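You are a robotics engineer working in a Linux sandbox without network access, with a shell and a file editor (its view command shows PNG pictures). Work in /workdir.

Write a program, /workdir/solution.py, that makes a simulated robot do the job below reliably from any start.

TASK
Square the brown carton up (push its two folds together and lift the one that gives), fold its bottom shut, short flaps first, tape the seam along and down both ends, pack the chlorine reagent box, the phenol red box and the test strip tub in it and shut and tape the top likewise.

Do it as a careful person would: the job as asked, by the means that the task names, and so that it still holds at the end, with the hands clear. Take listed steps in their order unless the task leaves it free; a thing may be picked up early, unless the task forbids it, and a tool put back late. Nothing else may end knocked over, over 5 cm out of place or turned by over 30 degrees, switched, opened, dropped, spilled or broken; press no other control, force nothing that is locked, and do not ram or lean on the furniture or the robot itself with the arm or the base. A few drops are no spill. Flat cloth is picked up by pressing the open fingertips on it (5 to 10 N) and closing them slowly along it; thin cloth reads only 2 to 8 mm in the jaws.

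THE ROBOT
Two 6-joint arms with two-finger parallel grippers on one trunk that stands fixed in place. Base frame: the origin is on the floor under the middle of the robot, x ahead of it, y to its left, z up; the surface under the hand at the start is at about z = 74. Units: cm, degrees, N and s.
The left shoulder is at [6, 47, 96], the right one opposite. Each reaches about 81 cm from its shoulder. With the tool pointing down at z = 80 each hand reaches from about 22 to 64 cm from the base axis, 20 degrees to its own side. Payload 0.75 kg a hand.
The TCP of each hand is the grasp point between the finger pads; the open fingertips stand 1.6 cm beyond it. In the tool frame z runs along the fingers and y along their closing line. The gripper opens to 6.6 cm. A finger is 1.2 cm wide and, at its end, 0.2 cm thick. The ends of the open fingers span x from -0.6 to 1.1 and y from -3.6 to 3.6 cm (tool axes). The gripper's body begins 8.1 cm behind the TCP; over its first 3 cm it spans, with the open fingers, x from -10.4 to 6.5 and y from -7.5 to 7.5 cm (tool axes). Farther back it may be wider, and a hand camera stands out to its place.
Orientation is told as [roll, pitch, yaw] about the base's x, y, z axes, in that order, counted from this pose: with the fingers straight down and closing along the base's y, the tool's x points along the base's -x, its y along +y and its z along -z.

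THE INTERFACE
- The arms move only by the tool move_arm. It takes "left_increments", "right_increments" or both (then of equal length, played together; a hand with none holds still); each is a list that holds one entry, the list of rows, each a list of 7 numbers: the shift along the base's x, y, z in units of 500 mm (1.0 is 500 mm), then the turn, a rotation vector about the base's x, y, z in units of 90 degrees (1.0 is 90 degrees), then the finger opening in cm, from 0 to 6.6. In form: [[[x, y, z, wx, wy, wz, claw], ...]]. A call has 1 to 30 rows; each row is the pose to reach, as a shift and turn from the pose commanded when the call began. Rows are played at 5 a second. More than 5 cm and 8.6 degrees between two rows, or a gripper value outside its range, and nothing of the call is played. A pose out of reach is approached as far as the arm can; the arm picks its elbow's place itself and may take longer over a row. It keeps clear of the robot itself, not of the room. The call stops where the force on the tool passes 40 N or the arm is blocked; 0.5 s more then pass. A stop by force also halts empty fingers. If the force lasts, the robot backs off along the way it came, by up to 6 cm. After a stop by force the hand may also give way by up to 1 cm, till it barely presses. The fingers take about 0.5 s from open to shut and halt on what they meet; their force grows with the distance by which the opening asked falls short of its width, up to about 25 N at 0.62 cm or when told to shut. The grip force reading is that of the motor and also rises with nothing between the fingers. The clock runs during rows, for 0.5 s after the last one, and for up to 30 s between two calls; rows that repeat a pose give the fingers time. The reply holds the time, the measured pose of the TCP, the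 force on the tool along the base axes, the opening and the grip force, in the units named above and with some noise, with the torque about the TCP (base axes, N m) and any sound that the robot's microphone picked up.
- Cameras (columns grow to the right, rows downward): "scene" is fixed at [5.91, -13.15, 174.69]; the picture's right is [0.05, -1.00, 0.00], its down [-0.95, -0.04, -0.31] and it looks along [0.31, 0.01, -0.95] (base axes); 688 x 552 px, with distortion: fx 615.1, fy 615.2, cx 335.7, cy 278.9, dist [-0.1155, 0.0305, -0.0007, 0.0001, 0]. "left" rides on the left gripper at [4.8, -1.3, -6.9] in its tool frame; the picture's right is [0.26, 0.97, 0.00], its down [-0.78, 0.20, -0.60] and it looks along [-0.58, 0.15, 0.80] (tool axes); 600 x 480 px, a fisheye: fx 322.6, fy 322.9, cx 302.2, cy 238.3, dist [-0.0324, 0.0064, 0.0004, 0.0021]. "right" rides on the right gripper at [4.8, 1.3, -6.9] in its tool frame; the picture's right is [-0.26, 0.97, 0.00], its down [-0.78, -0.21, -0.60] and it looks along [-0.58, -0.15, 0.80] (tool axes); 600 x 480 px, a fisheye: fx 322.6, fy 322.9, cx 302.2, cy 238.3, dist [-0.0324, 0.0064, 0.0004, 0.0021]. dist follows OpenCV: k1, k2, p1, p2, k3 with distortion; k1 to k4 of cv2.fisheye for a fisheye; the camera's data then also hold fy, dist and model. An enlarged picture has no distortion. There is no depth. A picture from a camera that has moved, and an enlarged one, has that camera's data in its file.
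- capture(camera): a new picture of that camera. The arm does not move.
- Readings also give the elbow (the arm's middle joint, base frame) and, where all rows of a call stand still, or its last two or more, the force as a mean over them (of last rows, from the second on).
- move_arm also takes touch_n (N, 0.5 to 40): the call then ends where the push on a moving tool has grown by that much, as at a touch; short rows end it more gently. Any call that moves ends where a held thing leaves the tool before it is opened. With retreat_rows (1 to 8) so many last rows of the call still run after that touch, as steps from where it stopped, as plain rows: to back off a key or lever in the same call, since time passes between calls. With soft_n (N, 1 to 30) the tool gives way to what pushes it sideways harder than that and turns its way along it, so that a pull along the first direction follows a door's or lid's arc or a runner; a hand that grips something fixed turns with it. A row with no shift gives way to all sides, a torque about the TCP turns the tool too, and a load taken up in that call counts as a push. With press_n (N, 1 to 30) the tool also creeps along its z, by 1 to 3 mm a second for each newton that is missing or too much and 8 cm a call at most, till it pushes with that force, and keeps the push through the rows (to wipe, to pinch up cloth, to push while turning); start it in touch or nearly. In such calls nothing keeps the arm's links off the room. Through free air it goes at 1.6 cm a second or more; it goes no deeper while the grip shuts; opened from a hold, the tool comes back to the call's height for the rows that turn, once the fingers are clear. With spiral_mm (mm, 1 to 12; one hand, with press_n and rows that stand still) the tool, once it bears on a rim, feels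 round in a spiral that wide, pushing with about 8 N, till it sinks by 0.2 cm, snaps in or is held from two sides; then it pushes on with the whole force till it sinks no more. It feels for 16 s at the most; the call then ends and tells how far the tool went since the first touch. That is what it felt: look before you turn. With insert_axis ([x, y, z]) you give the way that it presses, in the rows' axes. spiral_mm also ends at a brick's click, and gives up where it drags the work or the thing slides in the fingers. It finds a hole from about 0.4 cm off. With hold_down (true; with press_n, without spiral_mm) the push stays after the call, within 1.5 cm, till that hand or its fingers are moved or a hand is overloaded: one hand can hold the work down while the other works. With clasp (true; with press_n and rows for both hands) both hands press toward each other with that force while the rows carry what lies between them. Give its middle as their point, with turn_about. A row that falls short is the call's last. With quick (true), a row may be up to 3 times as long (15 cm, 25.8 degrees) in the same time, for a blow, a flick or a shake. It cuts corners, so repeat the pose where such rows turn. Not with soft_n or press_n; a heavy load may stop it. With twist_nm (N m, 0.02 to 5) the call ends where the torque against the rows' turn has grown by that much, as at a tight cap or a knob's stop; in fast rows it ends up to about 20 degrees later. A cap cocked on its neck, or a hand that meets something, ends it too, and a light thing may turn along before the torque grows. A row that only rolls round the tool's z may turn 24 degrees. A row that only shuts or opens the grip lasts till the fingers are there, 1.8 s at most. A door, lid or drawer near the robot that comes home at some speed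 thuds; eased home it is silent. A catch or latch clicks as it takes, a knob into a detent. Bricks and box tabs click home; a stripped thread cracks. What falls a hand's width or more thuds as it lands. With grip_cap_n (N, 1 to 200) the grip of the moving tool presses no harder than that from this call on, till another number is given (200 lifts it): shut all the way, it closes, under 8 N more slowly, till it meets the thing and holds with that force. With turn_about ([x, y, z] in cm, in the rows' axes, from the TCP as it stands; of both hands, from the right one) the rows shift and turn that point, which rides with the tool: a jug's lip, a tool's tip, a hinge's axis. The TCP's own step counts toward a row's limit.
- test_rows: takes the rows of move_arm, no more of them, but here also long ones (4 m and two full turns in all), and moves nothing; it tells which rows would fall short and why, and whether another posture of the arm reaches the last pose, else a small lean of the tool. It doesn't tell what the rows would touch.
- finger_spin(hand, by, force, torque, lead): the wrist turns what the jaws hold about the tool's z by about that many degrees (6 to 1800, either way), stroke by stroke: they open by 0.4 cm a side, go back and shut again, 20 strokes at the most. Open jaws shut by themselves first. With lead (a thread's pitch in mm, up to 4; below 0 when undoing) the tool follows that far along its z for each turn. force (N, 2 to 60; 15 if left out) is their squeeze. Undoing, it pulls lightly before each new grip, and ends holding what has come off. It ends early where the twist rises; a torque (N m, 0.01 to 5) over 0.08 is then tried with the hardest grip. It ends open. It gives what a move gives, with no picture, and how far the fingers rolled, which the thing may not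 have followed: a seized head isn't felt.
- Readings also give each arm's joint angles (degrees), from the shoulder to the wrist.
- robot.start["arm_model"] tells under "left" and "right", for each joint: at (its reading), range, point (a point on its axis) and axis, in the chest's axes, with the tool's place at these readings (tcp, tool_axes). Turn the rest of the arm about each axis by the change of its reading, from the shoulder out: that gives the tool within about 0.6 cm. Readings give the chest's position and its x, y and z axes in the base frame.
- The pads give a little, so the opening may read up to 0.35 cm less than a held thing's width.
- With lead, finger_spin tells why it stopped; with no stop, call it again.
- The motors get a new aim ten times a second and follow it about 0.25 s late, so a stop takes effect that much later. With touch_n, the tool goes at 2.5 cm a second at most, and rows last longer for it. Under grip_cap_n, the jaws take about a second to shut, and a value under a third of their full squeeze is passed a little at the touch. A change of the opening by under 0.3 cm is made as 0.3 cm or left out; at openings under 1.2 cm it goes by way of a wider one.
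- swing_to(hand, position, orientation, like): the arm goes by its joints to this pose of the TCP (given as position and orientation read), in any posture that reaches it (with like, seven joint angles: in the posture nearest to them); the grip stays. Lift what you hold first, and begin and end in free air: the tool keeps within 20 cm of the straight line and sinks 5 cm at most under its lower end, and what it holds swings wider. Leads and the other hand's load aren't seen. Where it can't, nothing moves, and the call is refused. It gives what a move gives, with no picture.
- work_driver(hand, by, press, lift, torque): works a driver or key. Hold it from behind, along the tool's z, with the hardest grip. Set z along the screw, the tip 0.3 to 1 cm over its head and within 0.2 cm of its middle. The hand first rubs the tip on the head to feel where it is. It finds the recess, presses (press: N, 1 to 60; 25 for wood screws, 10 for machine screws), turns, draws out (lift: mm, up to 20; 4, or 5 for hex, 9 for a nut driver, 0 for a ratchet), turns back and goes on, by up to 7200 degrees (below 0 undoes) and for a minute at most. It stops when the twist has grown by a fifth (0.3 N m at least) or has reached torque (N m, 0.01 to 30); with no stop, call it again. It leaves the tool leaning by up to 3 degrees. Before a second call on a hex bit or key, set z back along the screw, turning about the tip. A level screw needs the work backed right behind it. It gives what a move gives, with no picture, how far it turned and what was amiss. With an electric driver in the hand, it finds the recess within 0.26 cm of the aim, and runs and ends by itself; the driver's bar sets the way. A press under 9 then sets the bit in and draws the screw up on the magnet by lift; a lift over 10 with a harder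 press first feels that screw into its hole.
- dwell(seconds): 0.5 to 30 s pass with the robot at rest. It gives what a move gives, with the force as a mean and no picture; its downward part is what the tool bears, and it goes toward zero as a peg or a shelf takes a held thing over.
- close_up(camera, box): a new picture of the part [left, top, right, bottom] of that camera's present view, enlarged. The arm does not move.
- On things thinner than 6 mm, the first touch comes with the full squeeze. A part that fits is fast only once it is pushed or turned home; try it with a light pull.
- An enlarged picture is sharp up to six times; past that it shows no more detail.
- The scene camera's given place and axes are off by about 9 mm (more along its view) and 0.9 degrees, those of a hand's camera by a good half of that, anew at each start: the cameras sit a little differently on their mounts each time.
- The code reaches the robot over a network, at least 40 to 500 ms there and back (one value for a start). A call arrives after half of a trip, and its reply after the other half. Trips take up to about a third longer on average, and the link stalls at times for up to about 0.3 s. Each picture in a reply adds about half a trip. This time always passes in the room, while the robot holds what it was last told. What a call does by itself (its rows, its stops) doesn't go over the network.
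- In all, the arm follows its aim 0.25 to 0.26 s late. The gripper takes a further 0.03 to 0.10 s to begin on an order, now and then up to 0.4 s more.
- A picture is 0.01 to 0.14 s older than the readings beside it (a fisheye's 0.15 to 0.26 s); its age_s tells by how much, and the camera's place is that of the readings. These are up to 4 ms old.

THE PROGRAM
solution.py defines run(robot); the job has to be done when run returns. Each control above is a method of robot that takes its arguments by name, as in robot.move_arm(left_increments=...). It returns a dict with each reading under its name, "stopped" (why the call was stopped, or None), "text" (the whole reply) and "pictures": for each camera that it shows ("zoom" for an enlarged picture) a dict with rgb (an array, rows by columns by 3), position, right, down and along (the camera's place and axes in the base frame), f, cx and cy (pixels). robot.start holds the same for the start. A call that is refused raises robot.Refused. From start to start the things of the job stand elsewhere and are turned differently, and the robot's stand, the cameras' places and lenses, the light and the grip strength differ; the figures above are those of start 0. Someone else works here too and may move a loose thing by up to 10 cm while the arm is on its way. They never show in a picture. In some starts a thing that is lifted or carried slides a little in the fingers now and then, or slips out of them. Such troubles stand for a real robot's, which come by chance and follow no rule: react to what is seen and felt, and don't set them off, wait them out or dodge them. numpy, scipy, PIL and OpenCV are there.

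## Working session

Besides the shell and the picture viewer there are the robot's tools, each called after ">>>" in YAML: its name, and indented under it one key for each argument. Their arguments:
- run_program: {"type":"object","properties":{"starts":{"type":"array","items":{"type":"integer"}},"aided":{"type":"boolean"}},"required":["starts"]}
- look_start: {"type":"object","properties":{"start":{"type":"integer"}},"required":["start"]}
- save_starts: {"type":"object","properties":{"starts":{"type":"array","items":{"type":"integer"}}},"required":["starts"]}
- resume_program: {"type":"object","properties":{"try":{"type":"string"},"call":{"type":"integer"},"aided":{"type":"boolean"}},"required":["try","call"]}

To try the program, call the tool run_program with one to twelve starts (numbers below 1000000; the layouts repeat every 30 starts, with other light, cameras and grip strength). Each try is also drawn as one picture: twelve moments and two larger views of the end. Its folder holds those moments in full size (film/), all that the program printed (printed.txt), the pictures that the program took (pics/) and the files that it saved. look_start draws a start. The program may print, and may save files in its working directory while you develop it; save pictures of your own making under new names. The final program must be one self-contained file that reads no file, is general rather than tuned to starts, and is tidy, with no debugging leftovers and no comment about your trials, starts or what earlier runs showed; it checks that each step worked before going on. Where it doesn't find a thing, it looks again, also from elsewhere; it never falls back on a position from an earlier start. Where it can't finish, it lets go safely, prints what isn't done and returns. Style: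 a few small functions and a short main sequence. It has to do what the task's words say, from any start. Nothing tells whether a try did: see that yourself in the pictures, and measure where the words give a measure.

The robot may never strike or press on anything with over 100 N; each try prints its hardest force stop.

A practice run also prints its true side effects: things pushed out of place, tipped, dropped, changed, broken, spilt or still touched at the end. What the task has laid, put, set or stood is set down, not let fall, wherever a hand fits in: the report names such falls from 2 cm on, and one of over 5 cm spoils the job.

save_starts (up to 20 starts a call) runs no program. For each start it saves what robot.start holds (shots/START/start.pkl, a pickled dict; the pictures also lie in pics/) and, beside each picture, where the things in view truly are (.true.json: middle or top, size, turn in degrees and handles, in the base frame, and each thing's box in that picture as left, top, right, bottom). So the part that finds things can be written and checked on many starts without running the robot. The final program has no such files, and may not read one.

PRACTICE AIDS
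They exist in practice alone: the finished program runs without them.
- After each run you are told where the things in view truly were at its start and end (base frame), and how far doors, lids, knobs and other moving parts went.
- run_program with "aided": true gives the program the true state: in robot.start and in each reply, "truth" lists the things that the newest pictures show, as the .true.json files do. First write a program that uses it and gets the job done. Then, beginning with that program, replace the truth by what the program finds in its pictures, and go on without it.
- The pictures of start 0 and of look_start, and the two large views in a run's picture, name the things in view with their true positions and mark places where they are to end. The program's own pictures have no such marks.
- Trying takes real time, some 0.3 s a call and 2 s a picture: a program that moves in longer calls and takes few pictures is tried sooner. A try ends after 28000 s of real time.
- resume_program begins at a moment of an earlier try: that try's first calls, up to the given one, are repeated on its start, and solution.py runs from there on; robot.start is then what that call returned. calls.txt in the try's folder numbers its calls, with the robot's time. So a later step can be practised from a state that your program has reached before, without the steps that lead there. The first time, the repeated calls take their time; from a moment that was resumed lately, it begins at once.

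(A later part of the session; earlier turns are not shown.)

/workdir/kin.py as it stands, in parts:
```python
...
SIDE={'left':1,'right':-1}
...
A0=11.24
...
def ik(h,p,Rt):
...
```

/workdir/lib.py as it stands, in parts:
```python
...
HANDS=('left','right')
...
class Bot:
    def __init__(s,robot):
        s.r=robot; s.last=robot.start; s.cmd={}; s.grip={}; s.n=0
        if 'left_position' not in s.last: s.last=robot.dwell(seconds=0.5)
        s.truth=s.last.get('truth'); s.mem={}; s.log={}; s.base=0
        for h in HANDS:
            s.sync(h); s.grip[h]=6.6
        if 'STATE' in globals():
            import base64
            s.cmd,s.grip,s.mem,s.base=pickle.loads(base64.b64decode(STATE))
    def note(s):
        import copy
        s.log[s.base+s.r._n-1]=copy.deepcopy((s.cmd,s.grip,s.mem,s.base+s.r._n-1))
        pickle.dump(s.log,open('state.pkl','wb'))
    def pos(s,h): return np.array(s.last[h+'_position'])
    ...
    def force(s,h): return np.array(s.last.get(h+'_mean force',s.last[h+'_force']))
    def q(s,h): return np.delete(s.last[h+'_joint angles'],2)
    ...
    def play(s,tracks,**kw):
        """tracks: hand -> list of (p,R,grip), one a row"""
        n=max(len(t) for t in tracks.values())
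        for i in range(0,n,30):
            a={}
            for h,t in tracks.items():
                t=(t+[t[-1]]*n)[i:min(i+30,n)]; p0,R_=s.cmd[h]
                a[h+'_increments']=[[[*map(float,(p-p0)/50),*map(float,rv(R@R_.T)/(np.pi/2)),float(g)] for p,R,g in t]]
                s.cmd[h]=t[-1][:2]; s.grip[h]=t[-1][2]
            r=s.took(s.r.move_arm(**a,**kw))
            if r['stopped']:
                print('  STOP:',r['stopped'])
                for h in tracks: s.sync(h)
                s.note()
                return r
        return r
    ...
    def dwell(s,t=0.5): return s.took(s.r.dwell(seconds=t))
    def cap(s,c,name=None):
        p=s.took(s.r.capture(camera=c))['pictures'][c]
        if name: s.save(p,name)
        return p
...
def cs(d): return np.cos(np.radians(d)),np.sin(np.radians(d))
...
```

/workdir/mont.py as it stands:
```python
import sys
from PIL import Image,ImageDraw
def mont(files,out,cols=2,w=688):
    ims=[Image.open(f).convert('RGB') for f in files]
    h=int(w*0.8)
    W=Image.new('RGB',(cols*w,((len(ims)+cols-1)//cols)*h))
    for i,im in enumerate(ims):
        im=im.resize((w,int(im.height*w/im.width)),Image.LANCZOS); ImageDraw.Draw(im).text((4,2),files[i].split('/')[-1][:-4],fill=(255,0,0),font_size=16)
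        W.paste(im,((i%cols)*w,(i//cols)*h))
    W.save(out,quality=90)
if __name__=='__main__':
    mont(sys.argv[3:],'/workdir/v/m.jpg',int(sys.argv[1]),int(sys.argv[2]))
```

View /workdir/v/m.jpg

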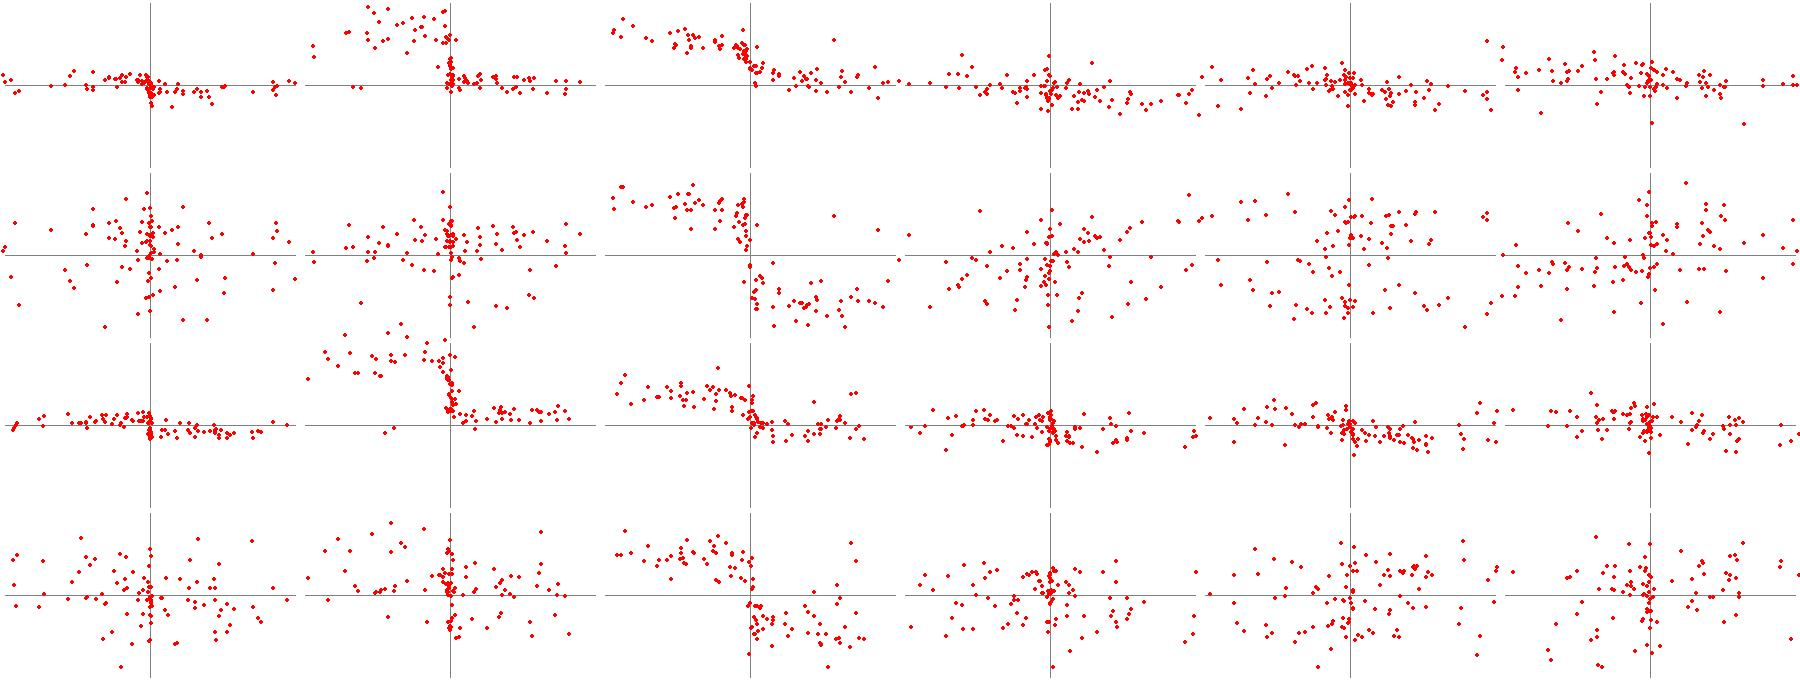

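```bash
cd /workdir; cat > an3.py <<'E'
exec(open('dev.py').read())
from scipy.optimize import least_squares
def arms(q):
    a=np.radians(q[1]+A0); f=np.radians(q[1]+q[2]-90)
    return np.sin(a),np.cos(f)
for s in [12,3,7]:
    L=pickle.load(open(f'runs/023_start{s}/id.pkl','rb'))
    for h in HANDS:
        qp=np.array([ik(h,l[h][2],l[h][3])[0] for l in L]); dm=np.vstack([np.zeros(6),np.diff(qp,axis=0)])
        dR=L[0][h][3].T@D
        A=np.array([arms(q) for q in qp])
        T=np.array([l[h][3][:,2]@np.r_[cs(-SIDE[h]*q[0]),0] for l,q in zip(L,qp)])
        small=np.array([i%7 not in(0,1) for i in range(len(L))])
        def err(x): return qp-np.array([ik(h,l[h][0][0]+x[:3],l[h][0][1]@dR)[0] for l in L])
        def res(x):
            e=err(x); up=dm<0
            g3=A[:,1]+0.35*T; g2=g3+x[3]*A[:,0]
            m=np.zeros_like(e); m[:,0]=np.where(up[:,0],1,-1)*x[4]
            m[:,1]=np.where(up[:,1],x[5]*g2+x[6],x[7]*g2-x[6]); m[:,2]=np.where(up[:,2],x[8]*g3+x[9],x[10]*g3-x[9])
            for j in(3,4,5): m[:,j]=np.where(up[:,j],1,-1)*x[11]
            return (e-m)*(np.abs(dm)>0.25)*small[:,None]
        r=least_squares(lambda x:res(x).ravel(),[0,0,.6,1.5,.1,.5,.1,0,.6,.1,0,.1],loss='soft_l1',f_scale=0.2)
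        rr=res(r.x); print(s,h,r.x,'res',np.array([rr[rr[:,j]!=0,j].std() for j in range(6)]),'e0',err(r.x)[0],A[0])
E
python3 an3.py
```

```text
12 left [ 0.17 -0.01  0.6   3.6   0.12  0.49  0.23  0.1   0.26  0.78  1.01  0.13] res [0.13 0.1  0.13 0.24 0.16 0.25] e0 [ 0.15  0.55  0.43 -0.   -0.06  0.05] [0.33 0.98]
12 right [-0.1  -0.25  0.66  1.16  0.12  1.22 -0.01  0.18  0.52  0.01 -0.26  0.14] res [0.1  0.14 0.18 0.21 0.25 0.24] e0 [ 0.04  1.04 -0.32  0.01  0.08 -0.16] [0.52 0.99]
3 left [-0.06 -0.01  0.56  1.72  0.09  0.85  0.05  0.13  0.35  0.61  0.54  0.18] res [0.17 0.15 0.19 0.25 0.22 0.32] e0 [-0.05  0.61  0.25 -0.06 -0.01 -0.25] [0.34 1.  ]
3 right [-0.08 -0.12  0.76  1.02  0.09  1.35 -0.24  0.02  1.72 -1.01 -1.49  0.13] res [0.12 0.24 0.33 0.2  0.29 0.26] e0 [ 0.03  1.1  -0.32 -0.07  0.16 -0.18] [0.62 1.  ]
7 left [0.06 0.11 0.76 5.27 0.19 0.29 0.5  0.12 0.46 0.47 0.58 0.15] res [0.15 0.15 0.19 0.27 0.19 0.36] e0 [ 0.11  0.71  0.32  0.07 -0.11 -0.09] [0.61 0.99]
7 right [-0.04 -0.08  0.58  1.33  0.13  1.32 -0.21  0.02  0.07  0.5   0.32  0.12] res [0.14 0.17 0.26 0.19 0.19 0.26] e0 [ 0.07  0.78  0.04 -0.05  0.03 -0.23] [0.38 1.  ]
```

```bash
cd /workdir; cat > an3.py <<'E'
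exec(open('dev.py').read())
from scipy.optimize import least_squares
S=[]
for s in [12,3,7]:
    L=pickle.load(open(f'runs/023_start{s}/id.pkl','rb'))
    for h in HANDS:
        qp=np.array([ik(h,l[h][2],l[h][3])[0] for l in L]); dm=np.vstack([np.zeros(6),np.diff(qp,axis=0)])
        dR=L[0][h][3].T@D
        T=np.array([l[h][3][:,2]@np.r_[cs(-SIDE[h]*q[0]),0] for l,q in zip(L,qp)])
        e=lambda x:qp-np.array([ik(h,l[h][0][0]+x,l[h][0][1]@dR)[0] for l in L])
        e0=e(Z*.65); J=np.stack([e(Z*.65+v)-e0 for v in np.eye(3)],-1)
        S.append((qp,dm,T,e0,J,np.array([i%7 not in(0,1) for i in range(len(L))])))
def res(x):
    o=[]
    for k,(qp,dm,T,e0,J,small) in enumerate(S):
        e=e0+J@x[10+3*k:13+3*k]; sg=np.where(dm<0,1,-1)
        g3=np.cos(np.radians(qp[:,1]+qp[:,2]-90))+x[0]*T; g2=g3+x[1]*np.sin(np.radians(qp[:,1]+A0))
        m=sg*x[2]; m[:,0]=sg[:,0]*x[3]
        m[:,1]=g2*(x[4]+x[5]*sg[:,1])+x[6]*sg[:,1]; m[:,2]=g3*(x[7]+x[8]*sg[:,2])+x[9]*sg[:,2]
        o.append((e-m)*(np.abs(dm)>0.25)*small[:,None])
    return np.array(o)
r=least_squares(lambda x:np.r_[res(x).ravel(),x[9]-.1,x[6]-.1],np.r_[.3,1.5,.14,.12,.4,.3,.1,.4,.3,.1,np.zeros(18)],loss='soft_l1',f_scale=0.2)
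print(r.x[:10]); print(r.x[10:].reshape(-1,3))
for rr,s in zip(res(r.x),S):
    print(np.array([rr[rr[:,j]!=0,j].std() for j in range(6)]),[(rr[(rr[:,j]!=0)&(sg*s[1][:,j]<0),j].mean().round(2)).item() for j in(1,2) for sg in(1,-1)], (s[3]+s[4]@r.x[10:13])[0], s[0][0])
E
python3 an3.py
```

```text
[0.15 1.58 0.14 0.12 0.53 0.39 0.09 0.38 0.36 0.1 ]
[[ 0.09  0.   -0.05]
 [-0.01 -0.23 -0.  ]
 [-0.08 -0.01 -0.09]
 [-0.01 -0.1   0.11]
 [-0.03  0.13  0.14]
 [ 0.03 -0.06 -0.09]]
[0.13 0.11 0.14 0.26 0.16 0.28] [-0.01, 0.02, 0.07, 0.07] [ 0.09  0.69  0.25 -0.   -0.01 -0.02] [40.66  8.24 92.81 -0.   79.87 40.56]
[0.1  0.14 0.19 0.21 0.25 0.25] [0.01, -0.01, -0.08, 0.01] [ 0.09  0.31  0.69  0.01 -0.2  -0.11] [ 61.06  20.05  60.16   0.01 100.59  60.86]
[0.17 0.15 0.21 0.25 0.24 0.32] [-0.04, 0.06, 0.11, -0.06] [ 0.13  0.44  0.56 -0.06 -0.14 -0.07] [50.47  8.41 79.42 -0.06 93.03 50.27]
[0.13 0.23 0.34 0.2  0.29 0.26] [-0.02, 0.01, -0.02, -0.12] [ 0.11  0.62  0.13 -0.07  0.18 -0.1 ] [54.2  27.06 62.01 -0.07 91.87 53.99]
[0.18 0.19 0.19 0.27 0.2  0.37] [0.03, -0.14, -0.0, -0.0] [ 0.06  0.5   0.34  0.07  0.07 -0.14] [53.94 26.31 56.68  0.07 97.93 53.74]
[0.14 0.17 0.25 0.19 0.19 0.26] [0.03, -0.0, -0.06, -0.01] [ 0.1   0.48  0.49 -0.05 -0.12 -0.2 ] [41.7  11.01 80.62 -0.05 89.21 41.39]
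```

```bash
cd /workdir; python3 - <<'E'
exec(open('dev.py').read())
for s in range(30):
    T={}
    for f in glob.glob(f'/workdir/shots/{s}/pics/*.true.json'):
        for t in json.load(open(f))['things']: T[t['name']]=t
    o=f'{s:2d}'
    for n in ['brown carton','blue tape gun','leaflet','chlorine reagent box','phenol red box','test strip tub']:
        t=T.get(n); o+=' | '+(f"{t['centre'][0]:3.0f},{t['centre'][1]:3.0f},{t['yaw']:4.0f}" if t else ' '*12)
    print(o, [n for n in T if 'carton' not in n and n not in ['blue tape gun','leaflet','chlorine reagent box','phenol red box','test strip tub']])
E
```

```text
 0 |  35,-13,-107 |              |  72,-23, -91 |  32, 13, -15 |  40, 22,  71 |  41,  8, -40 []
 1 |  39,-17, -90 |  40,-59,  10 |  76,-24, -90 |  30, 10, 127 |  43, 10, -88 |  54, -2,  62 []
 2 |  36,-13, -62 |              |  75,-13, -90 |  28,  9,  30 |  38, 22, -41 |  56, 21, 122 []
 3 |  38, -7, -66 |              |              |  35, 29, 155 |  53, 25, -70 |  46, 15,-118 []
 4 |  37,-17,-108 |              |              |  28,  8,  -2 |  42, 11,  72 |  50, 17, -89 []
 5 |  37,-23, -78 |  46,-62,  16 |  72,-24, -92 |  47,  4, 170 |  52, 18, 120 |  31,  1,-172 []
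 6 |  42,-17,-104 |  50,-67,  24 |  76,-34, -89 |  32, 11,  66 |  26, -0, -24 |  60,  5,-128 []
 7 |  39,-17, -90 |              |  76,-24, -90 |  30, 10,  29 |  36, 21,  39 |  54,  0,  81 []
 8 |  35,-14, -78 |              |  69,-17, -90 |  28, 14,  59 |  38, 22,  89 |  40, 11,-101 []
 9 |              |              |              |  48, 14,  57 |  48, 29,  45 |  60, 20, -20 []
10 |  37,-17, -74 |              |  76,-24, -90 |  41,  5,-152 |  47, 22,  42 |  54, 12,-175 []
11 |              |              |              |  51, 30,-168 |  29, 19,  36 |  40, 11, -99 []
12 |  36, -4, -78 |              |              |  43, 20, -34 |  32, 27, 141 |  56, 16,-112 []
13 |  40,-20,-109 |              |  76,-24, -90 |  36, 10, 173 |  34, 27, 100 |  58,  5, 112 []
14 |              |              |              |  32, 13,-179 |  40, 26, -44 |  58, 12, -83 []
15 |  37, -6,-109 |  49,-48,  21 |  72,-12, -90 |  28, 12,  30 |  33, 28, -90 |  53, 14,   9 []
16 |  37, -7, -77 |  42,-51,  -4 |  76,-21, -91 |  32, 14, -41 |  43, 23,-164 |  60,  2, -67 []
17 |  38,-29, -81 |              |              |  36, -7,  54 |  46, 17, 179 |  54, -8,-118 []
18 |  36,-17, -63 |              |  76,-27, -89 |  30,  6, 131 |  46,  6, -92 |  40, 24,  51 []
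19 |  31,-15,-105 |  40,-63,   2 |  69,-24, -90 |  48,  2,-136 |  39, 22, -87 |  31,  8,-159 []
20 |  37, -9,-111 |  50,-45,  -8 |  72,-12, -90 |  47, 18,-117 |  38, 25,  51 |  35, 36, -43 []
21 |  39,-17, -90 |              |              |  30, 11,  -9 |  49, 20,  35 |  41, 16,  60 []
22 |  35,-16, -93 |  42,-60, -10 |  68,-24, -90 |  36, 10,  50 |  35, 22,-176 |  56,  3,-149 []
23 |              |              |  72,-28, -90 |  55,  5, -55 |  30, 16, 103 |  40,  8,   2 []
24 |  38,-12, -87 |  41,-60,   0 |  76,-20, -90 |  38, 17, 138 |  58, 14,  79 |  55,  3,  53 []
25 |  44,-11, -81 |              |              |  30,  6,  69 |  43, 17,   9 |  54, 20, 125 []
26 |              |              |              |  45,  1, 126 |  56, 20,  48 |  61, 11, 131 ['side brush', 'fork pin']
27 |  41,-24, -88 |              |              |  37,  7,  51 |  45, 16, -52 |  61, -3,-162 []
28 |  34,-11, -56 |              |              |  28, 17,-123 |  39, 34,  96 |  50, 11, -36 []
29 |  38,-10, -71 |  31,-56,  32 |  68,-16, -88 |  32, 23,-151 |  52, 14, 150 |  42, 11, -90 []
```

```bash
cd /workdir; python3 -c "
from PIL import Image
im=Image.open('runs/005_start1/l1.png'); print(im.size)"; python3 mont.py 2 800 runs/005_start1/l0.png runs/005_start1/l1.png
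```

```text
(600, 480)
```

View /workdir/v/m.jpg

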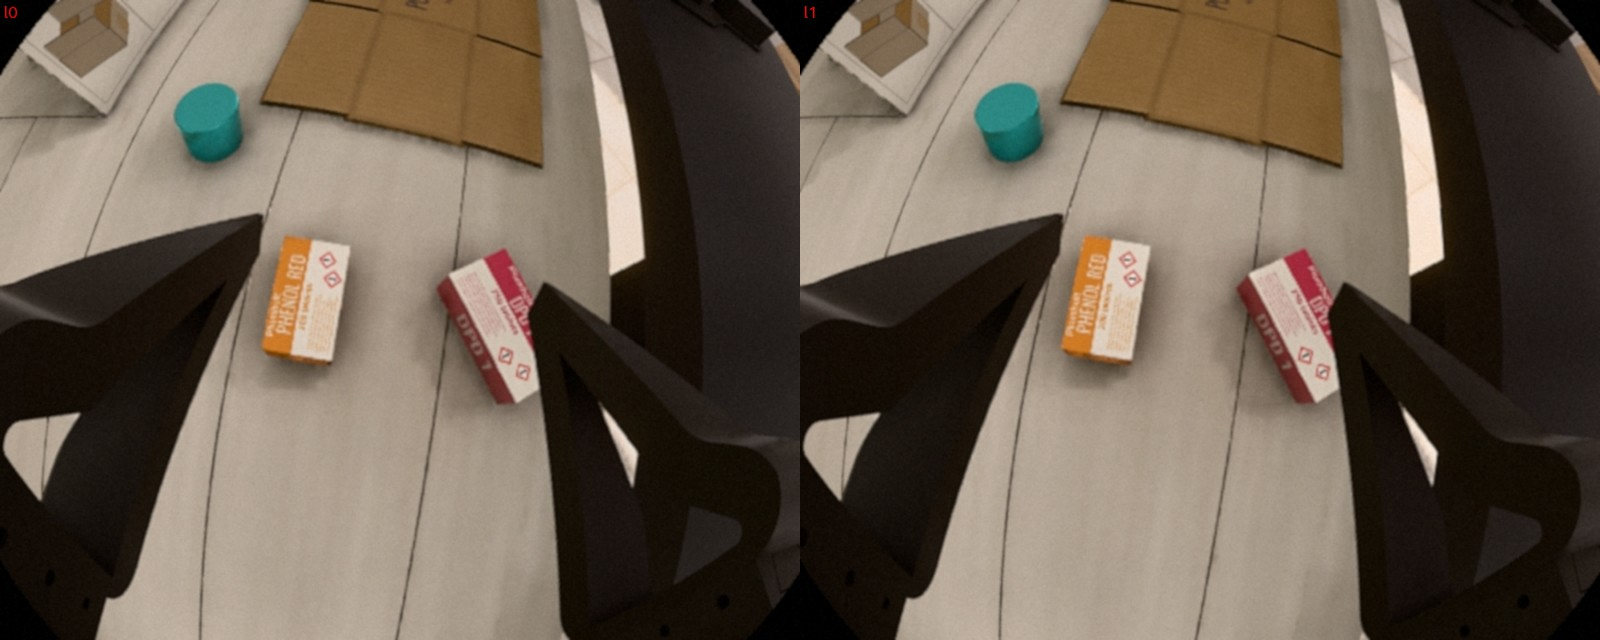

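```bash
cd /workdir; mkdir -p old; mv e[0-9].py e1[0-6].py an?.py old/; cp kin.py lib.py old/; cat > core.py <<'E'
"""Square a carton up, shut and tape its bottom, pack three things, shut and tape its top.

Lengths are in cm and angles in degrees; poses are (position, rotation matrix) in the base frame.
"""
import cv2
import numpy as np
from scipy import ndimage, optimize
from scipy.spatial.transform import Rotation

X, Y, Z = np.eye(3)
DOWN = np.diag([-1.0, 1.0, -1.0])
TABLE = 74.0
OPEN = 6.6


class Trouble(Exception):
    """A step did not work."""


# ---------------------------------------------------------------- geometry

def vec(*parts):
    return np.array(parts, float)


def unit(v):
    return np.asarray(v, float) / np.linalg.norm(v)


def cos(angle):
    return np.cos(np.radians(angle))


def sin(angle):
    return np.sin(np.radians(angle))


def wrap(angle, period=360):
    return (angle + period / 2) % period - period / 2


def heading(v):
    return np.degrees(np.arctan2(v[1], v[0]))


def rot(axis, angle):
    return Rotation.from_rotvec(unit(axis) * angle, degrees=True).as_matrix()


def rotvec(R):
    return Rotation.from_matrix(R).as_rotvec(degrees=True)


def frame(z, x=None, y=None):
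    """Axes with the given z and, as nearly as can be, the given x or y."""
    z = unit(z)
    y = unit(np.cross(z, x if y is None else np.cross(y, z)))
    return np.column_stack([np.cross(y, z), y, z])


def between(a, b, share):
    """The pose that lies this share of the way from a to b."""
    turn = Rotation.from_rotvec(rotvec(b[1] @ a[1].T) * share, degrees=True).as_matrix()
    return a[0] + (b[0] - a[0]) * share, turn @ a[1]


# ---------------------------------------------------------------- arms

UPPER, FORE, HAND, CRANK = 30.58, 30.0, 19.97, 11.24
JOINT_RANGE = np.array([[-175, 175], [-104, 70], [2, 178], [-175, 175], [-105, 126], [-175, 175]])
TOOL = np.array([[0.0, 0, 1], [0, 1, 0], [-1, 0, 0]])


class Arm:
    """One arm: its kinematics, its readings, and the lag of its soft joints."""

    def __init__(self, name, reply):
        self.name = name
        self.side = 1 if name == "left" else -1
        self.shoulder = vec(6, 47 * self.side, 96)
        self.grip = OPEN
        self.read(reply)
        self.lagging = vec(0, -0.7, -0.1, 0, 0, 0)
        self.rebase()
        self.command = self.pose_at(self.joints - self.lag(self.joints))

    def read(self, reply):
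        self.p = vec(*reply[self.name + "_position"])
        self.R = Rotation.from_euler("xyz", reply[self.name + "_orientation"], degrees=True).as_matrix() @ DOWN
        self.q = np.delete(reply[self.name + "_joint angles"], 2)
        self.force = vec(*reply.get(self.name + "_mean force", reply[self.name + "_force"]))
        self.width = reply[self.name + "_grip_width"]

    def rebase(self):
        """Take the measured pose as the one wanted."""
        self.aim = (self.p, self.R)
        self.joints = self.solve(self.aim, self.q)
        self.turning_point = self.joints.copy()
        self.trim = np.zeros(6)

    def pose_at(self, q):
        R = rot(Z, -self.side * q[0]) @ rot(Y, q[1])
        wrist = self.shoulder + R @ vec(sin(CRANK), 0, cos(CRANK)) * UPPER
        R = R @ rot(Y, q[2] - 90)
        wrist = wrist + R[:, 0] * FORE
        R = R @ rot(X, -self.side * q[3]) @ rot(Y, q[4]) @ rot(X, -self.side * q[5]) @ TOOL
        return wrist + R[:, 2] * HAND, R

    def solve(self, pose, near):
        """The joints for a pose, in the posture nearest to the given one."""
        p, R = pose
        d = p - R[:, 2] * HAND - self.shoulder
        reach, span = np.hypot(d[0], d[1]), np.linalg.norm(d)
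        bend = np.arccos(np.clip((UPPER ** 2 + span ** 2 - FORE ** 2) / (2 * UPPER * span), -1, 1))
        upper = heading((reach, d[2])) + np.degrees(bend)
        fore = heading((reach - UPPER * cos(upper), d[2] - UPPER * sin(upper)))
        wrist = (rot(Z, heading(d)) @ rot(Y, -fore)).T @ R @ TOOL.T
        a, b, c = Rotation.from_matrix(wrist).as_euler("XYX", degrees=True)
        s = -self.side
        ways = [vec(s * heading(d), 90 - CRANK - upper, CRANK + upper - fore, wrap(s * a + k), e, wrap(s * c + k))
                for k, e in ((0, b), (180, -b))]
        return min(ways, key=lambda q: np.abs(wrap(q - near)).sum())

    def reaches(self, pose, margin=3):
        q = self.solve(pose, vec(0, 0, 90, 0, 90, 0))
        inside = np.all(q > JOINT_RANGE[:, 0] + margin) and np.all(q < JOINT_RANGE[:, 1] - margin)
        return inside and np.linalg.norm(self.pose_at(q)[0] - pose[0]) < 0.05

    def lag(self, q):
        """How far the joints rest from their command, through gravity and friction."""
        elbow = cos(q[1] + q[2] - 90)
        shoulder = elbow + 1.58 * sin(q[1] + CRANK)
        sag = vec(0, 0.53 * shoulder, 0.38 * elbow, 0, 0, 0)
        friction = vec(0.12, 0.39 * shoulder + 0.09, 0.36 * elbow + 0.1, 0.14, 0.14, 0.14)
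        return sag + friction * self.lagging

    def lead(self, pose):
        """The command that brings the tool to this pose, coming from the last one."""
        q = self.solve(pose, self.joints)
        step = wrap(q - self.turning_point)
        moved = np.abs(step) > 0.06
        self.lagging = np.where(moved, -np.sign(step), self.lagging)
        self.turning_point = np.where(moved, q, self.turning_point)
        self.trim = self.trim * np.exp(-np.abs(wrap(q - self.joints)) / 15)
        self.aim, self.joints = pose, q
        return self.pose_at(q - self.lag(q) + self.trim)

    def correct(self):
        """Make the next command take up what the joints still lack."""
        lack = wrap(self.joints - self.solve((self.p, self.R), self.joints))
        off = np.abs(lack) > 0.08
        same_way = np.sign(lack) == -self.lagging
        self.trim = np.clip(self.trim + np.where(off, np.where(same_way, lack, 0.4 * lack), 0), -2, 2)
        self.lagging = np.where(off, -np.sign(lack), self.lagging)

    def rows_to(self, p=None, R=None, grip=None, speed=3.0, start=None):
        """Evenly spaced (position, axes, grip) rows to a pose; what is left out stays."""
        p0, R0, grip0 = start or (*self.aim, self.grip)
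        goal = (p0 if p is None else np.asarray(p, float), R0 if R is None else R)
        turn = np.linalg.norm(rotvec(goal[1] @ R0.T))
        n = int(np.ceil(max(0.5, np.linalg.norm(goal[0] - p0) / speed, turn / min(6, 4 * speed))))
        return [(*between((p0, R0), goal, (i + 1) / n), grip0 if grip is None else grip) for i in range(n)]

    def rows_through(self, stations, speed=3.0):
        rows = []
        for station in stations:
            rows += self.rows_to(*station, speed=speed, start=rows[-1] if rows else None)
        return rows

    @property
    def error(self):
        return self.p - self.aim[0]


class Rig:
    """The robot: both arms and the cameras."""

    def __init__(self, robot):
        self.robot = robot
        self.left, self.right = self.arms = Arm("left", robot.start), Arm("right", robot.start)

    def take(self, reply):
        if "left_position" in reply:
            for arm in self.arms:
                arm.read(reply)
        return reply

    def play(self, tracks, hold=0, **options):
        """Play rows of one or both arms together. False if the arms were stopped."""
        n = max(len(rows) for rows in tracks.values())
        tracks = {arm: [rows[min(len(rows) - 1, i)] for i in range(n + hold)] for arm, rows in tracks.items()}
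        for first in range(0, n + hold, 30):
            call = {}
            for arm, rows in tracks.items():
                p0, R0 = arm.command
                steps = []
                for p, R, arm.grip in rows[first:first + 30]:
                    arm.command = arm.lead((p, R))
                    steps.append([*(arm.command[0] - p0) / 50, *rotvec(arm.command[1] @ R0.T) / 90, arm.grip])
                call[arm.name + "_increments"] = [np.array(steps).tolist()]
            if self.take(self.robot.move_arm(**call, **options))["stopped"]:
                for arm in tracks:
                    arm.rebase()
                    arm.command = arm.aim
                return False
        return True

    def go(self, arm, p=None, R=None, grip=None, speed=3.0, **options):
        return self.play({arm: arm.rows_to(p, R, grip, speed)}, **options)

    def shift(self, arm, by, **options):
        return self.go(arm, arm.aim[0] + by, **options)

    def via(self, arm, *stations, speed=3.0, **options):
        return self.play({arm: arm.rows_through(stations, speed)}, **options)

    def settle(self, *arms, within=0.12):
        """In free air, bring the measured poses to the wanted ones."""
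        for _ in range(3):
            off = [arm for arm in arms if np.linalg.norm(arm.error) > within]
            if not off:
                return
            for arm in off:
                arm.correct()
            self.play({arm: arm.rows_to() for arm in off}, hold=1)

    def look(self, camera):
        return self.take(self.robot.capture(camera=camera))["pictures"][camera]

    def zoom(self, camera, box):
        return self.take(self.robot.close_up(camera=camera, box=[int(b) for b in box]))["pictures"]["zoom"]


# ---------------------------------------------------------------- cameras

def project(cam, points):
    """Pixels of base-frame points."""
    x, y, z = ((np.atleast_2d(points) - cam["position"]) @ np.array([cam["right"], cam["down"], cam["along"]]).T).T
    k = cam.get("dist")
    if cam.get("model") == "fisheye":
        r = np.hypot(x, y) + 1e-9
        t = np.arctan2(r, z)
        t = t * (1 + k[0] * t ** 2 + k[1] * t ** 4 + k[2] * t ** 6 + k[3] * t ** 8)
        u, v = x / r * t, y / r * t
    else:
        u, v = x / z, y / z
        if cam.get("model"):
            r2 = np.minimum(u * u + v * v, 1.5)
            g = 1 + k[0] * r2 + k[1] * r2 ** 2 + k[4] * r2 ** 3
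            u, v = (u * g + 2 * k[2] * u * v + k[3] * (r2 + 2 * u * u),
                    v * g + k[2] * (r2 + 2 * v * v) + 2 * k[3] * u * v)
    return np.column_stack([cam["f"] * u + cam["cx"], cam.get("fy", cam["f"]) * v + cam["cy"]])
E
cat > dbg.py <<'E'

# ---- dev helpers
import pickle, copy, base64
from PIL import Image
np.set_printoptions(precision=2,suppress=True,linewidth=170)
class Dev(Rig):
    def __init__(s,robot):
        s.last=robot.start
        if 'left_position' not in s.last: s.last=robot.dwell(seconds=0.5); robot.start=s.last
        Rig.__init__(s,robot); s.truth=s.last.get('truth') or []; s.mem={}; s.log={}; s.base=0; s.shots=0
        if 'STATE' in globals():
            l,r,s.mem,s.base=pickle.loads(base64.b64decode(STATE))
            s.left.__dict__.update(l); s.right.__dict__.update(r); Rig.take(s,s.last)
        s.known={t['name']:t for t in s.truth}
    @property
    def n(s): return s.base+s.robot._n-1
    def note(s):
        s.log[s.n]=pickle.dumps((s.left.__dict__,s.right.__dict__,s.mem,s.n))
    def dump(s): pickle.dump(s.log,open('state.pkl','wb'))
    def take(s,r):
        Rig.take(s,r)
        if 'left_position' in r: s.last=r
        if 'truth' in r: s.truth=r['truth']; s.known.update({t['name']:t for t in s.truth})
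        if r.get('stopped'): print(f'[{s.n}] STOP',r['stopped'][:150])
        elif 'short' in r.get('text','') : print(f'[{s.n}] TEXT',r['text'][:250])
        s.note(); return r
    def play(s,*a,**k):
        ok=Rig.play(s,*a,**k); s.note(); return ok
    def snap(s,c,name=None,at=None,half=90):
        p=s.look(c)
        if at is not None:
            u,v=project(p,np.array(at,float))[0]; H,W=p['rgb'].shape[:2]; hv=half*H/W
            u=np.clip(u,half,W-half); v=np.clip(v,hv,H-hv); p=s.zoom(c,[u-half,v-hv,u+half,v+hv])
        if name is None: name=f'a{s.shots:02d}'; s.shots+=1
        s.save(p,name); return p
    def save(s,p,name):
        Image.fromarray(p['rgb']).save(name+'.png')
        pickle.dump(dict(pic=p,last={k:v for k,v in s.last.items() if k!='pictures'},truth=s.truth,n=s.n),open(name+'.pkl','wb'))
    def thing(s,n):
        for t in s.truth:
            if t['name']==n: return t
    def wait(s,t=0.5): return s.take(s.robot.dwell(seconds=t))
    def line(s,tag='',*arms):
        o=f'[{s.n}] {tag}'
        for a in arms: o+=f" {a.name[0].upper()}{a.p.round(1)} e{a.error.round(2)} F{a.force.round(0)}"+(f" w{a.width}" if a.grip<6.6 else '')
        t=s.thing('brown carton')
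        if t: o+=f" C{t['centre']} y{t['yaw']:.0f} t{t['tilt']}"
        fl={}
        for t in s.truth:
            n=t['name'].split()
            if n[0]=='brown' and 'now' in t:
                k=''.join(w[0] for w in n[2:]); fl['W' if k[1]=='w' else k[:2]]=180-t['now'] if k=='bw' else t['now']
        o+=' '+' '.join(f'{k}={v:.0f}' for k,v in sorted(fl.items()) if abs(v)>0.7)
        print(' '.join(o.split()).replace('[ ','[').replace('. ',' ').replace('.]',']'))
    def cpose(s):
        t=s.known['brown carton']; return np.array(t['centre']),rot(Z,t['yaw']+90)
    def test(s,a,p,R,tag=''):
        p0,R_=a.command
        r=s.robot.test_rows(**{a.name+'_increments':[[[*map(float,(np.array(p)-p0)/50),*map(float,rotvec(R@R_.T)/90),float(a.grip)]]]})
        print('test',tag,np.array(p).round(1),r['text'][:200])
def run(robot):
    b=Dev(robot)
    try: main(b,b.left,b.right)
    finally: b.dump()
E
cat > mk.py <<'E'
#!/usr/bin/env python3
import sys,pickle,base64,glob
a=sys.argv[1:]; st=''
if a[0]=='-r':
    d=glob.glob(f'/workdir/runs/{a[1]}*')[0]; log=pickle.load(open(d+'/state.pkl','rb'))
    st='STATE=%r\n'%base64.b64encode(log[int(a[2])]); a=a[3:]
open('/workdir/solution.py','w').write(''.join(open('/workdir/'+f).read() for f in ['core.py']+a[:-1]+['dbg.py',a[-1]])+st)
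E
cat > x.py <<'E'
def press(b,a,d,step=0.35,n=10,lag=0.35):
    """advance till the tool lags by this much more"""
    e0=-a.error@d
    for k in range(n):
        b.shift(a,d*step,hold=1,speed=1)
        if -a.error@d-e0>lag: return True
    return False
def carry(b,a,name,to,yaw=None):
    t=b.known[name]; y=wrap(t['yaw'],180) if 'box' in name else 0; P=np.array(t['centre']); P[2]=76.3
    b.via(a,(P+Z*12,rot(Z,y)@DOWN,OPEN),(P+Z*4,)); b.go(a,P,speed=1.5,hold=1); b.line('at',a)
    b.go(a,grip=0,hold=4,grip_cap_n=10); b.line('shut',a)
    T=vec(*to,76.3)
    b.via(a,(P+Z*9,),(T+Z*9,rot(Z,y if yaw is None else yaw)@DOWN),(T+Z*2,)); b.go(a,T,speed=1,hold=1)
    b.go(a,grip=OPEN,hold=2,grip_cap_n=200); b.shift(a,Z*12)
def drag(b,Ct,yt,at=(0,-12,0)):
    R=b.right; C,Rz=b.cpose(); P=C+Rz@at
    b.go(R,[P[0],P[1],82],Rz@DOWN,OPEN); b.go(R,[P[0],P[1],76.8],hold=1); press(b,R,-Z); b.line('press',R)
    for k in range(3):
        C,Rz=b.cpose(); dR=rot(Z,yt+90)@Rz.T; p,Q=R.aim
        b.go(R,p+(np.r_[Ct,74.2]+dR@(R.p-C)-R.p)*[1,1,0],dR@Q,speed=1.2,hold=1); b.line('drag',R)
    b.go(R,R.p*[1,1,0]+Z*R.aim[0][2],R.R); b.shift(R,Z*6)
E
cat > e20.py <<'E'
def main(b,L,R):
    b.snap('scene','leaf',at=[69,-14,87],half=130); b.look('scene')
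    carry(b,L,'chlorine reagent box',(42,31),0)
    drag(b,[43.5,-6],-93); b.look('scene')
    C,Rz=b.cpose(); w,u,_=Rz.T; C[2]=74
    RL=Rz@frame([sin(30),0,-cos(30)],y=[1,0,1]); RR=Rz@frame([0,sin(42),-cos(42)],x=-X)
    tipL=RL@[0.2,0,1.6]; tipR=RR@[0.2,-3.4,1.6]
    b.go(R,C+Rz@[0,-28,8]-tipR,RR); b.go(R,C+Rz@[0,-28,0.9]-tipR,hold=1); b.line('',R); press(b,R,-Z,0.25,lag=.25); b.line('table',R)
    b.go(R,R.aim[0]*[1,1,0]+Z*(R.p[2]-0.1))
    b.go(L,C+Rz@[-14,2,12]-tipL,RL,0); b.go(L,C+Rz@[-14,2,1.0]-tipL,hold=1); b.line('',L); press(b,L,-Z,0.25,lag=.25); b.line('table',L)
    zt=L.p[2]
    b.go(L,L.aim[0]*[1,1,0]+Z*(zt+0.7),hold=1); b.line('up',L); b.settle(L); b.line('set',L); b.snap('left')
    for k in range(5):
        b.shift(L,w*0.5,hold=1); b.line('in',L)
    b.snap('left'); b.look('scene')
    b.shift(L,-Z*0.8,speed=.3,hold=1); b.line('pin',L); b.snap('left'); b.look('scene')
    b.shift(R,u*4,speed=0.7,hold=1); b.line('under',L,R)
    p0=R.aim[0]; b.mem['p0']=p0
    arc=lambda t:p0+u*15*(1-cos(t))+Z*15*sin(t)
    for t in [8,16,24,32]:
        b.go(R,arc(t),speed=1,hold=1); b.line(f't{t}',R)
E
./mk.py x.py e20.py; python3 -c "exec(open('solution.py').read())"
```

```text
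(no output)
```

>>> run_program:
  starts: [12]
  aided: true

```text
start 12: the program ran to its end; ended at 70 s after 53 calls; force stops 0; side effects: test carton right is still touched; picture: runs/024_start12/film.png
truly, at the start (base frame, cm): brown carton middle [36.0, -4.1, 74.2], turned -78.0 degrees; chlorine reagent box middle [42.6, 20.5, 75.7], turned -34.0 degrees; brown carton inside top [31.6, -5.0, 81.8], turned -78.0 degrees; phenol red box middle [31.6, 26.9, 75.5], turned 141.0 degrees; test strip tub middle [55.7, 16.3, 76.2], turned -112.0 degrees; brown carton left bottom flap middle [26.9, -2.5, 74.8], turned to 0.0 degrees (shut 90.0, open 0.0); brown carton left top flap middle [43.5, 1.1, 74.8], turned to 0.0 degrees (shut 90.0, open 0.0); brown carton front bottom flap middle [27.3, -6.0, 74.2], turned to 0.0 degrees (shut 90.0, open 0.0); brown carton left wall middle [35.2, -0.7, 74.8], turned to 2.0 degrees (shut 90.0, open 0.0); brown carton back bottom flap middle [30.5, -20.6, 75.1], turned to 0.0 degrees (shut 90.0, open 0.0); brown carton back wall middle [39.2, -18.7, 75.1], turned to 178.0 degrees (shut 90.0, open 0.0); brown carton front top flap middle [44.7, -2.2, 74.2], turned to 0.0 degrees (shut 90.0, open 0.0); brown carton back top flap middle [47.9, -16.8, 75.1], turned to 0.0 degrees (shut 90.0, open 0.0)
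truly, at the end (base frame, cm): brown carton middle [43.4, -2.4, 76.4], turned -90.0 degrees; chlorine reagent box middle [42.4, 31.6, 75.7], turned 0.0 degrees; brown carton inside top [38.9, -0.8, 84.0], turned -90.0 degrees; phenol red box middle [31.6, 26.9, 75.5], turned 141.0 degrees; test strip tub middle [55.7, 16.3, 76.2], turned -112.0 degrees; brown carton front bottom flap middle [34.5, -2.4, 76.4], turned to 0.0 degrees (shut 90.0, open 0.0); brown carton left bottom flap middle [34.9, 1.2, 76.4], turned to 0.0 degrees (shut 90.0, open 0.0); brown carton right wall middle [43.3, -20.5, 80.5], turned to 2.0 degrees (shut 90.0, open 0.0); brown carton back wall middle [43.3, -16.9, 80.4], turned to 178.0 degrees (shut 90.0, open 0.0); brown carton right bottom flap middle [34.8, -20.5, 80.5], turned to -0.0 degrees (shut 90.0, open 0.0); brown carton right top flap middle [51.8, -20.5, 80.5], turned to -0.0 degrees (shut 90.0, open 0.0); brown carton left wall middle [43.4, 1.1, 76.4], turned to 2.0 degrees (shut 90.0, open 0.0); brown carton back bottom flap middle [34.5, -16.9, 80.4], turned to 0.0 degrees (shut 90.0, open 0.0); brown carton back top flap middle [52.2, -17.0, 80.4], turned to 0.0 degrees (shut 90.0, open 0.0); brown carton front top flap middle [52.3, -2.5, 76.4], turned to 0.0 degrees (shut 90.0, open 0.0); brown carton left top flap middle [51.9, 1.1, 76.4], turned to 0.0 degrees (shut 90.0, open 0.0)
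truly, parts that move: brown carton left bottom flap turns from 90 (shut) to 0 (open) degrees: 0 at the start, 0 to 0 on the way, 0 at the end; brown carton left top flap turns from 90 (shut) to 0 (open) degrees: 0 at the start, 0 to 0 on the way, 0 at the end; brown carton front bottom flap turns from 90 (shut) to 0 (open) degrees: 0 at the start, 0 to 0 on the way, 0 at the end; brown carton left wall turns from 90 (shut) to 0 (open) degrees: 2 at the start, 2 to 2 on the way, 2 at the end; brown carton back bottom flap turns from 90 (shut) to 0 (open) degrees: 0 at the start, 0 to 0 on the way, 0 at the end; brown carton back wall turns from 90 (shut) to 0 (open) degrees: 178 at the start, 178 to 178 on the way, 178 at the end; brown carton front top flap turns from 90 (shut) to 0 (open) degrees: 0 at the start, 0 to 0 on the way, 0 at the end; brown carton back top flap turns from 90 (shut) to 0 (open) degrees: 0 at the start, 0 to 0 on the way, 0 at the end
[5] at L[42.5 20.6 76.5] e[-0.09 0.1 0.21] F[1 -1 4] C[36.0, -4.1, 74.2] y-78 t0 W=2
[6] shut L[42.5 20.6 76.4] e[-0.14 0.12 0.08] F[1 -1 4] w4.73 C[36.0, -4.1, 74.2] y-78 t0 W=2
[14] press R[38.5 -16 77 ] e[0.01 -0.12 0.86] F[-3 -4 18] C[36.1, -4.0, 74.2] y-78 t0 W=2
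[15] drag R[42.4 -17.3 77 ] e[-0.37 0.79 0.86] F[-8 -3 9] C[42.8, -4.9, 74.2] y-91 t0 W=2
[16] drag R[42.9 -18.6 77 ] e[-0.13 0.5 0.89] F[8 7 1] C[43.4, -6.1, 74.2] y-90 t0 W=2
[17] drag R[42.6 -18.7 77 ] e[0.16 0.24 0.89] F[8 6 -2] C[43.3, -6.2, 74.2] y-90 t0 W=2
[22] R[43.4 -32.8 78.5] e[-0.13 -0.08 0.18] F[-6 -0 5] C[43.3, -6.2, 74.2] y-90 t0 W=2
[27] table R[43.6 -32.9 77.7] e[0.12 -0.17 0.56] F[-6 -2 11] C[43.3, -6.2, 74.2] y-90 t0 W=2
[30] TEXT clock: 44.0
left_position: [28.16, -4.28, 79.69]
left_orientation: [29.4, -0.1, -90.5]
left_force: [0.2, -2.0, 2.7]
left_ft_torque: [0.17, 0.02, 0.15]
left_grip_width: 0.0
left_grip_force: 23.4
left_joint angles: [76.4, 48.3, 0.0, 70.5, -34.0, 58.4, 
[30] L[28.2 -4.3 79.7] e[-0.34 0.12 3.3 ] F[0 -2 3] w0.0 C[43.3, -6.2, 74.2] y-90 t0 W=2
[33] table L[28.2 -4.2 79.4] e[-0.33 0.21 3.78] F[-1 3 3] w0.0 C[43.3, -6.2, 74.2] y-90 t0 W=2
[34] up L[28.1 -3.7 83.5] e[-0.41 0.68 3.41] F[2 -6 -6] w0.0 C[43.3, -6.2, 74.2] y-90 t0 W=2
[37] set L[28.7 -4.3 82.1] e[0.22 0.1 1.96] F[1 -5 0] w0.0 C[43.3, -6.2, 74.2] y-90 t0 W=2
[39] in L[29.2 -4.5 82.4] e[0.24 -0.1 2.31] F[-3 11 2] w0.0 C[43.3, -6.2, 74.2] y-90 t0 W=2
[40] in L[29.8 -4.5 82.5] e[0.25 -0.11 2.34] F[-4 12 2] w0.0 C[43.3, -6.2, 74.2] y-90 t0 W=2
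[41] in L[30.2 -4.5 82.5] e[0.25 -0.1 2.39] F[-2 11 1] w0.0 C[43.3, -6.2, 74.2] y-90 t0 W=2
[42] in L[30.8 -4.5 82.5] e[0.27 -0.07 2.39] F[-5 12 2] w0.0 C[43.3, -6.2, 74.2] y-90 t0 W=2
[43] in L[31.2 -4.4 82.4] e[0.2 -0.03 2.33] F[-3 12 2] w0.0 C[43.3, -6.2, 74.2] y-90 t0 W=2
[46] pin L[31.2 -4.3 81.8] e[0.2 0.06 2.53] F[0 -2 3] w0.0 C[43.3, -6.2, 74.2] y-90 t0 W=2
[49] under L[31.2 -4.3 81.8] e[0.21 0.11 2.46] F[1 -2 3] w0.0 R[43.3 -28.9 77.8] e[-0.16 -0.15 0.18] F[-5 -2 4] C[43.3, -4.1, 74.2] y-91 t0 W=2
[50] t8 R[43.4 -28.8 79.8] e[-0.08 -0.23 0.12] F[7 1 -8] C[43.4, -4.0, 74.7] y-90 t3 W=2
[51] t16 R[43.4 -28.3 81.9] e[-0.06 -0.17 0.17] F[0 -0 -7] C[43.4, -3.7, 75.3] y-90 t6 W=2
[52] t24 R[43.4 -27.7 83.8] e[-0.08 -0.24 0.14] F[1 1 -6] C[43.4, -3.2, 75.9] y-90 t9 W=2
[53] t32 R[43.4 -26.6 85.7] e[-0.06 -0.12 0.14] F[0 0 -6] C[43.4, -2.4, 76.4] y-90 t12 W=2
```

```bash
cd /workdir; grep -n -A3 "TEXT" runs/024_start12/printed.txt | head -3; python3 - <<'E'
import pickle
d=pickle.load(open('runs/024_start12/a00.pkl','rb')); print(d['last'].keys()); print(d['last']['text'][-500:])
E
sed -i "s/elif 'short' in r.get('text','') : print(f'\[{s.n}\] TEXT',r\['text'\]\[:250\])/elif 'short' in r.get('text','') : print(f'[{s.n}] TEXT',[l[:300] for l in r['text'].split('\\\\n') if 'short' in l])/" dbg.py; grep -n TEXT dbg.py
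```

```text
9:[30] TEXT clock: 44.0
10-left_position: [28.16, -4.28, 79.69]
11-left_orientation: [29.4, -0.1, -90.5]
dict_keys(['stopped', 'text', 'clock', 'left_position', 'left_orientation', 'left_force', 'left_ft_torque', 'left_grip_width', 'left_grip_force', 'left_joint angles', 'left_elbow', 'right_position', 'right_orientation', 'right_force', 'right_ft_torque', 'right_grip_width', 'right_grip_force', 'right_joint angles', 'right_elbow', "left joints allow a turn about the tool's z of", 'chest position', 'chest axes', 'truth'])
4, 60.4, 2.2]
left_elbow: [12.2, 22.01, 112.5]
right_position: [43.39, -32.88, 77.97]
right_orientation: [42.4, -0.1, 0.0]
right_force: [2.8, 0.2, -3.9]
right_ft_torque: [-0.08, -0.06, -0.12]
right_grip_width: 6.59
right_grip_force: 0.0
right_joint angles: [1.0, 32.8, 0.0, 114.7, 60.1, 51.0, -46.3]
right_elbow: [27.22, -46.6, 117.99]
left joints allow a turn about the tool's z of: [170.0, -170.0]
chest position: [-0.02, 0.02, 96.01]
chest axes: [[1.0, 0.0, 0.0], [0.0, 1.0, 0.0], [0.0, 0.0, 1.0]]
25:        elif 'short' in r.get('text','') : print(f'[{s.n}] TEXT',[l[:300] for l in r['text'].split('\n') if 'short' in l])
```

View /workdir/runs/024_start12/leaf.png

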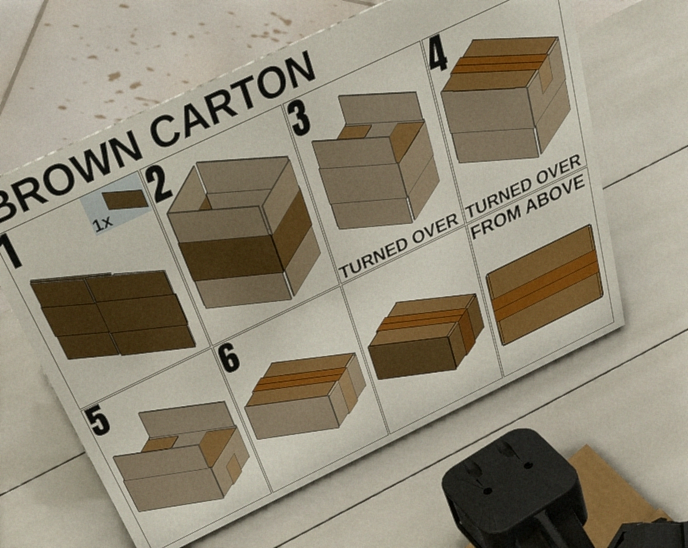

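```bash
cd /workdir; cat > e21.py <<'E'
def main(b,L,R):
    b.look('scene')
    C,Rz=b.cpose(); w,u,_=Rz.T; C[2]=74
    RL=Rz@frame([sin(42),0,-cos(42)],y=[1,0,1]); tipL=RL@[0.2,-3.4,1.6]
    b.go(L,C+Rz@[-14,3,12]-tipL,RL,OPEN); b.go(L,C+Rz@[-13.8,3,1.0]-tipL,hold=1); b.line('',L); press(b,L,-Z,0.25,lag=.25); b.line('table',L)
    zt=L.p[2]
    b.go(L,L.aim[0]*[1,1,0]+Z*(zt+0.7),hold=1); b.line('up',L); b.settle(L); b.line('set',L); b.snap('left')
    for k in range(4):
        b.shift(L,w*0.5,hold=1); b.line('in',L)
    b.snap('left'); b.look('scene')
    b.shift(L,-Z*0.8,speed=.3,hold=1); b.line('pin',L); b.snap('left'); b.look('scene')
    b.shift(R,u*4,speed=0.7,hold=1); b.line('under',L,R)
    p0=R.aim[0]; b.mem['p0']=p0
    arc=lambda t:p0+u*15*(1-cos(t))+Z*15*sin(t)
    for t in [8,16,24,28]:
        b.go(R,arc(t),speed=1,hold=1); b.line(f't{t}',R)
    b.snap('left')
    b.via(L,(L.aim[0]-w*1.2+Z*1.2,),(L.aim[0]-w*3+Z*14,)); b.look('scene'); b.line('released')
    C,_=b.cpose(); C[2]=74
    RL=Rz@frame([0,-sin(45),-cos(45)],x=-X); tipL=RL@[0.2,0,1.6]
    b.go(L,C+Rz@[0,13,13]-tipL,RL,0); b.go(L,C+Rz@[0,13,1]-tipL,hold=1); press(b,L,-Z,0.25,lag=.25); b.line('table',L)
    b.go(L,L.aim[0]*[1,1,0]+Z*(L.p[2]-0.2)-u*2.2,speed=1,hold=1); b.look('scene'); b.line('stop',L)
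    for t in [35,45,60,75,90]:
        b.go(R,arc(t),speed=1,hold=1); b.line(f't{t}',R)
    b.snap('scene'); b.snap('right')
E
./mk.py -r 024 28 x.py e21.py
```

```text
(no output)
```

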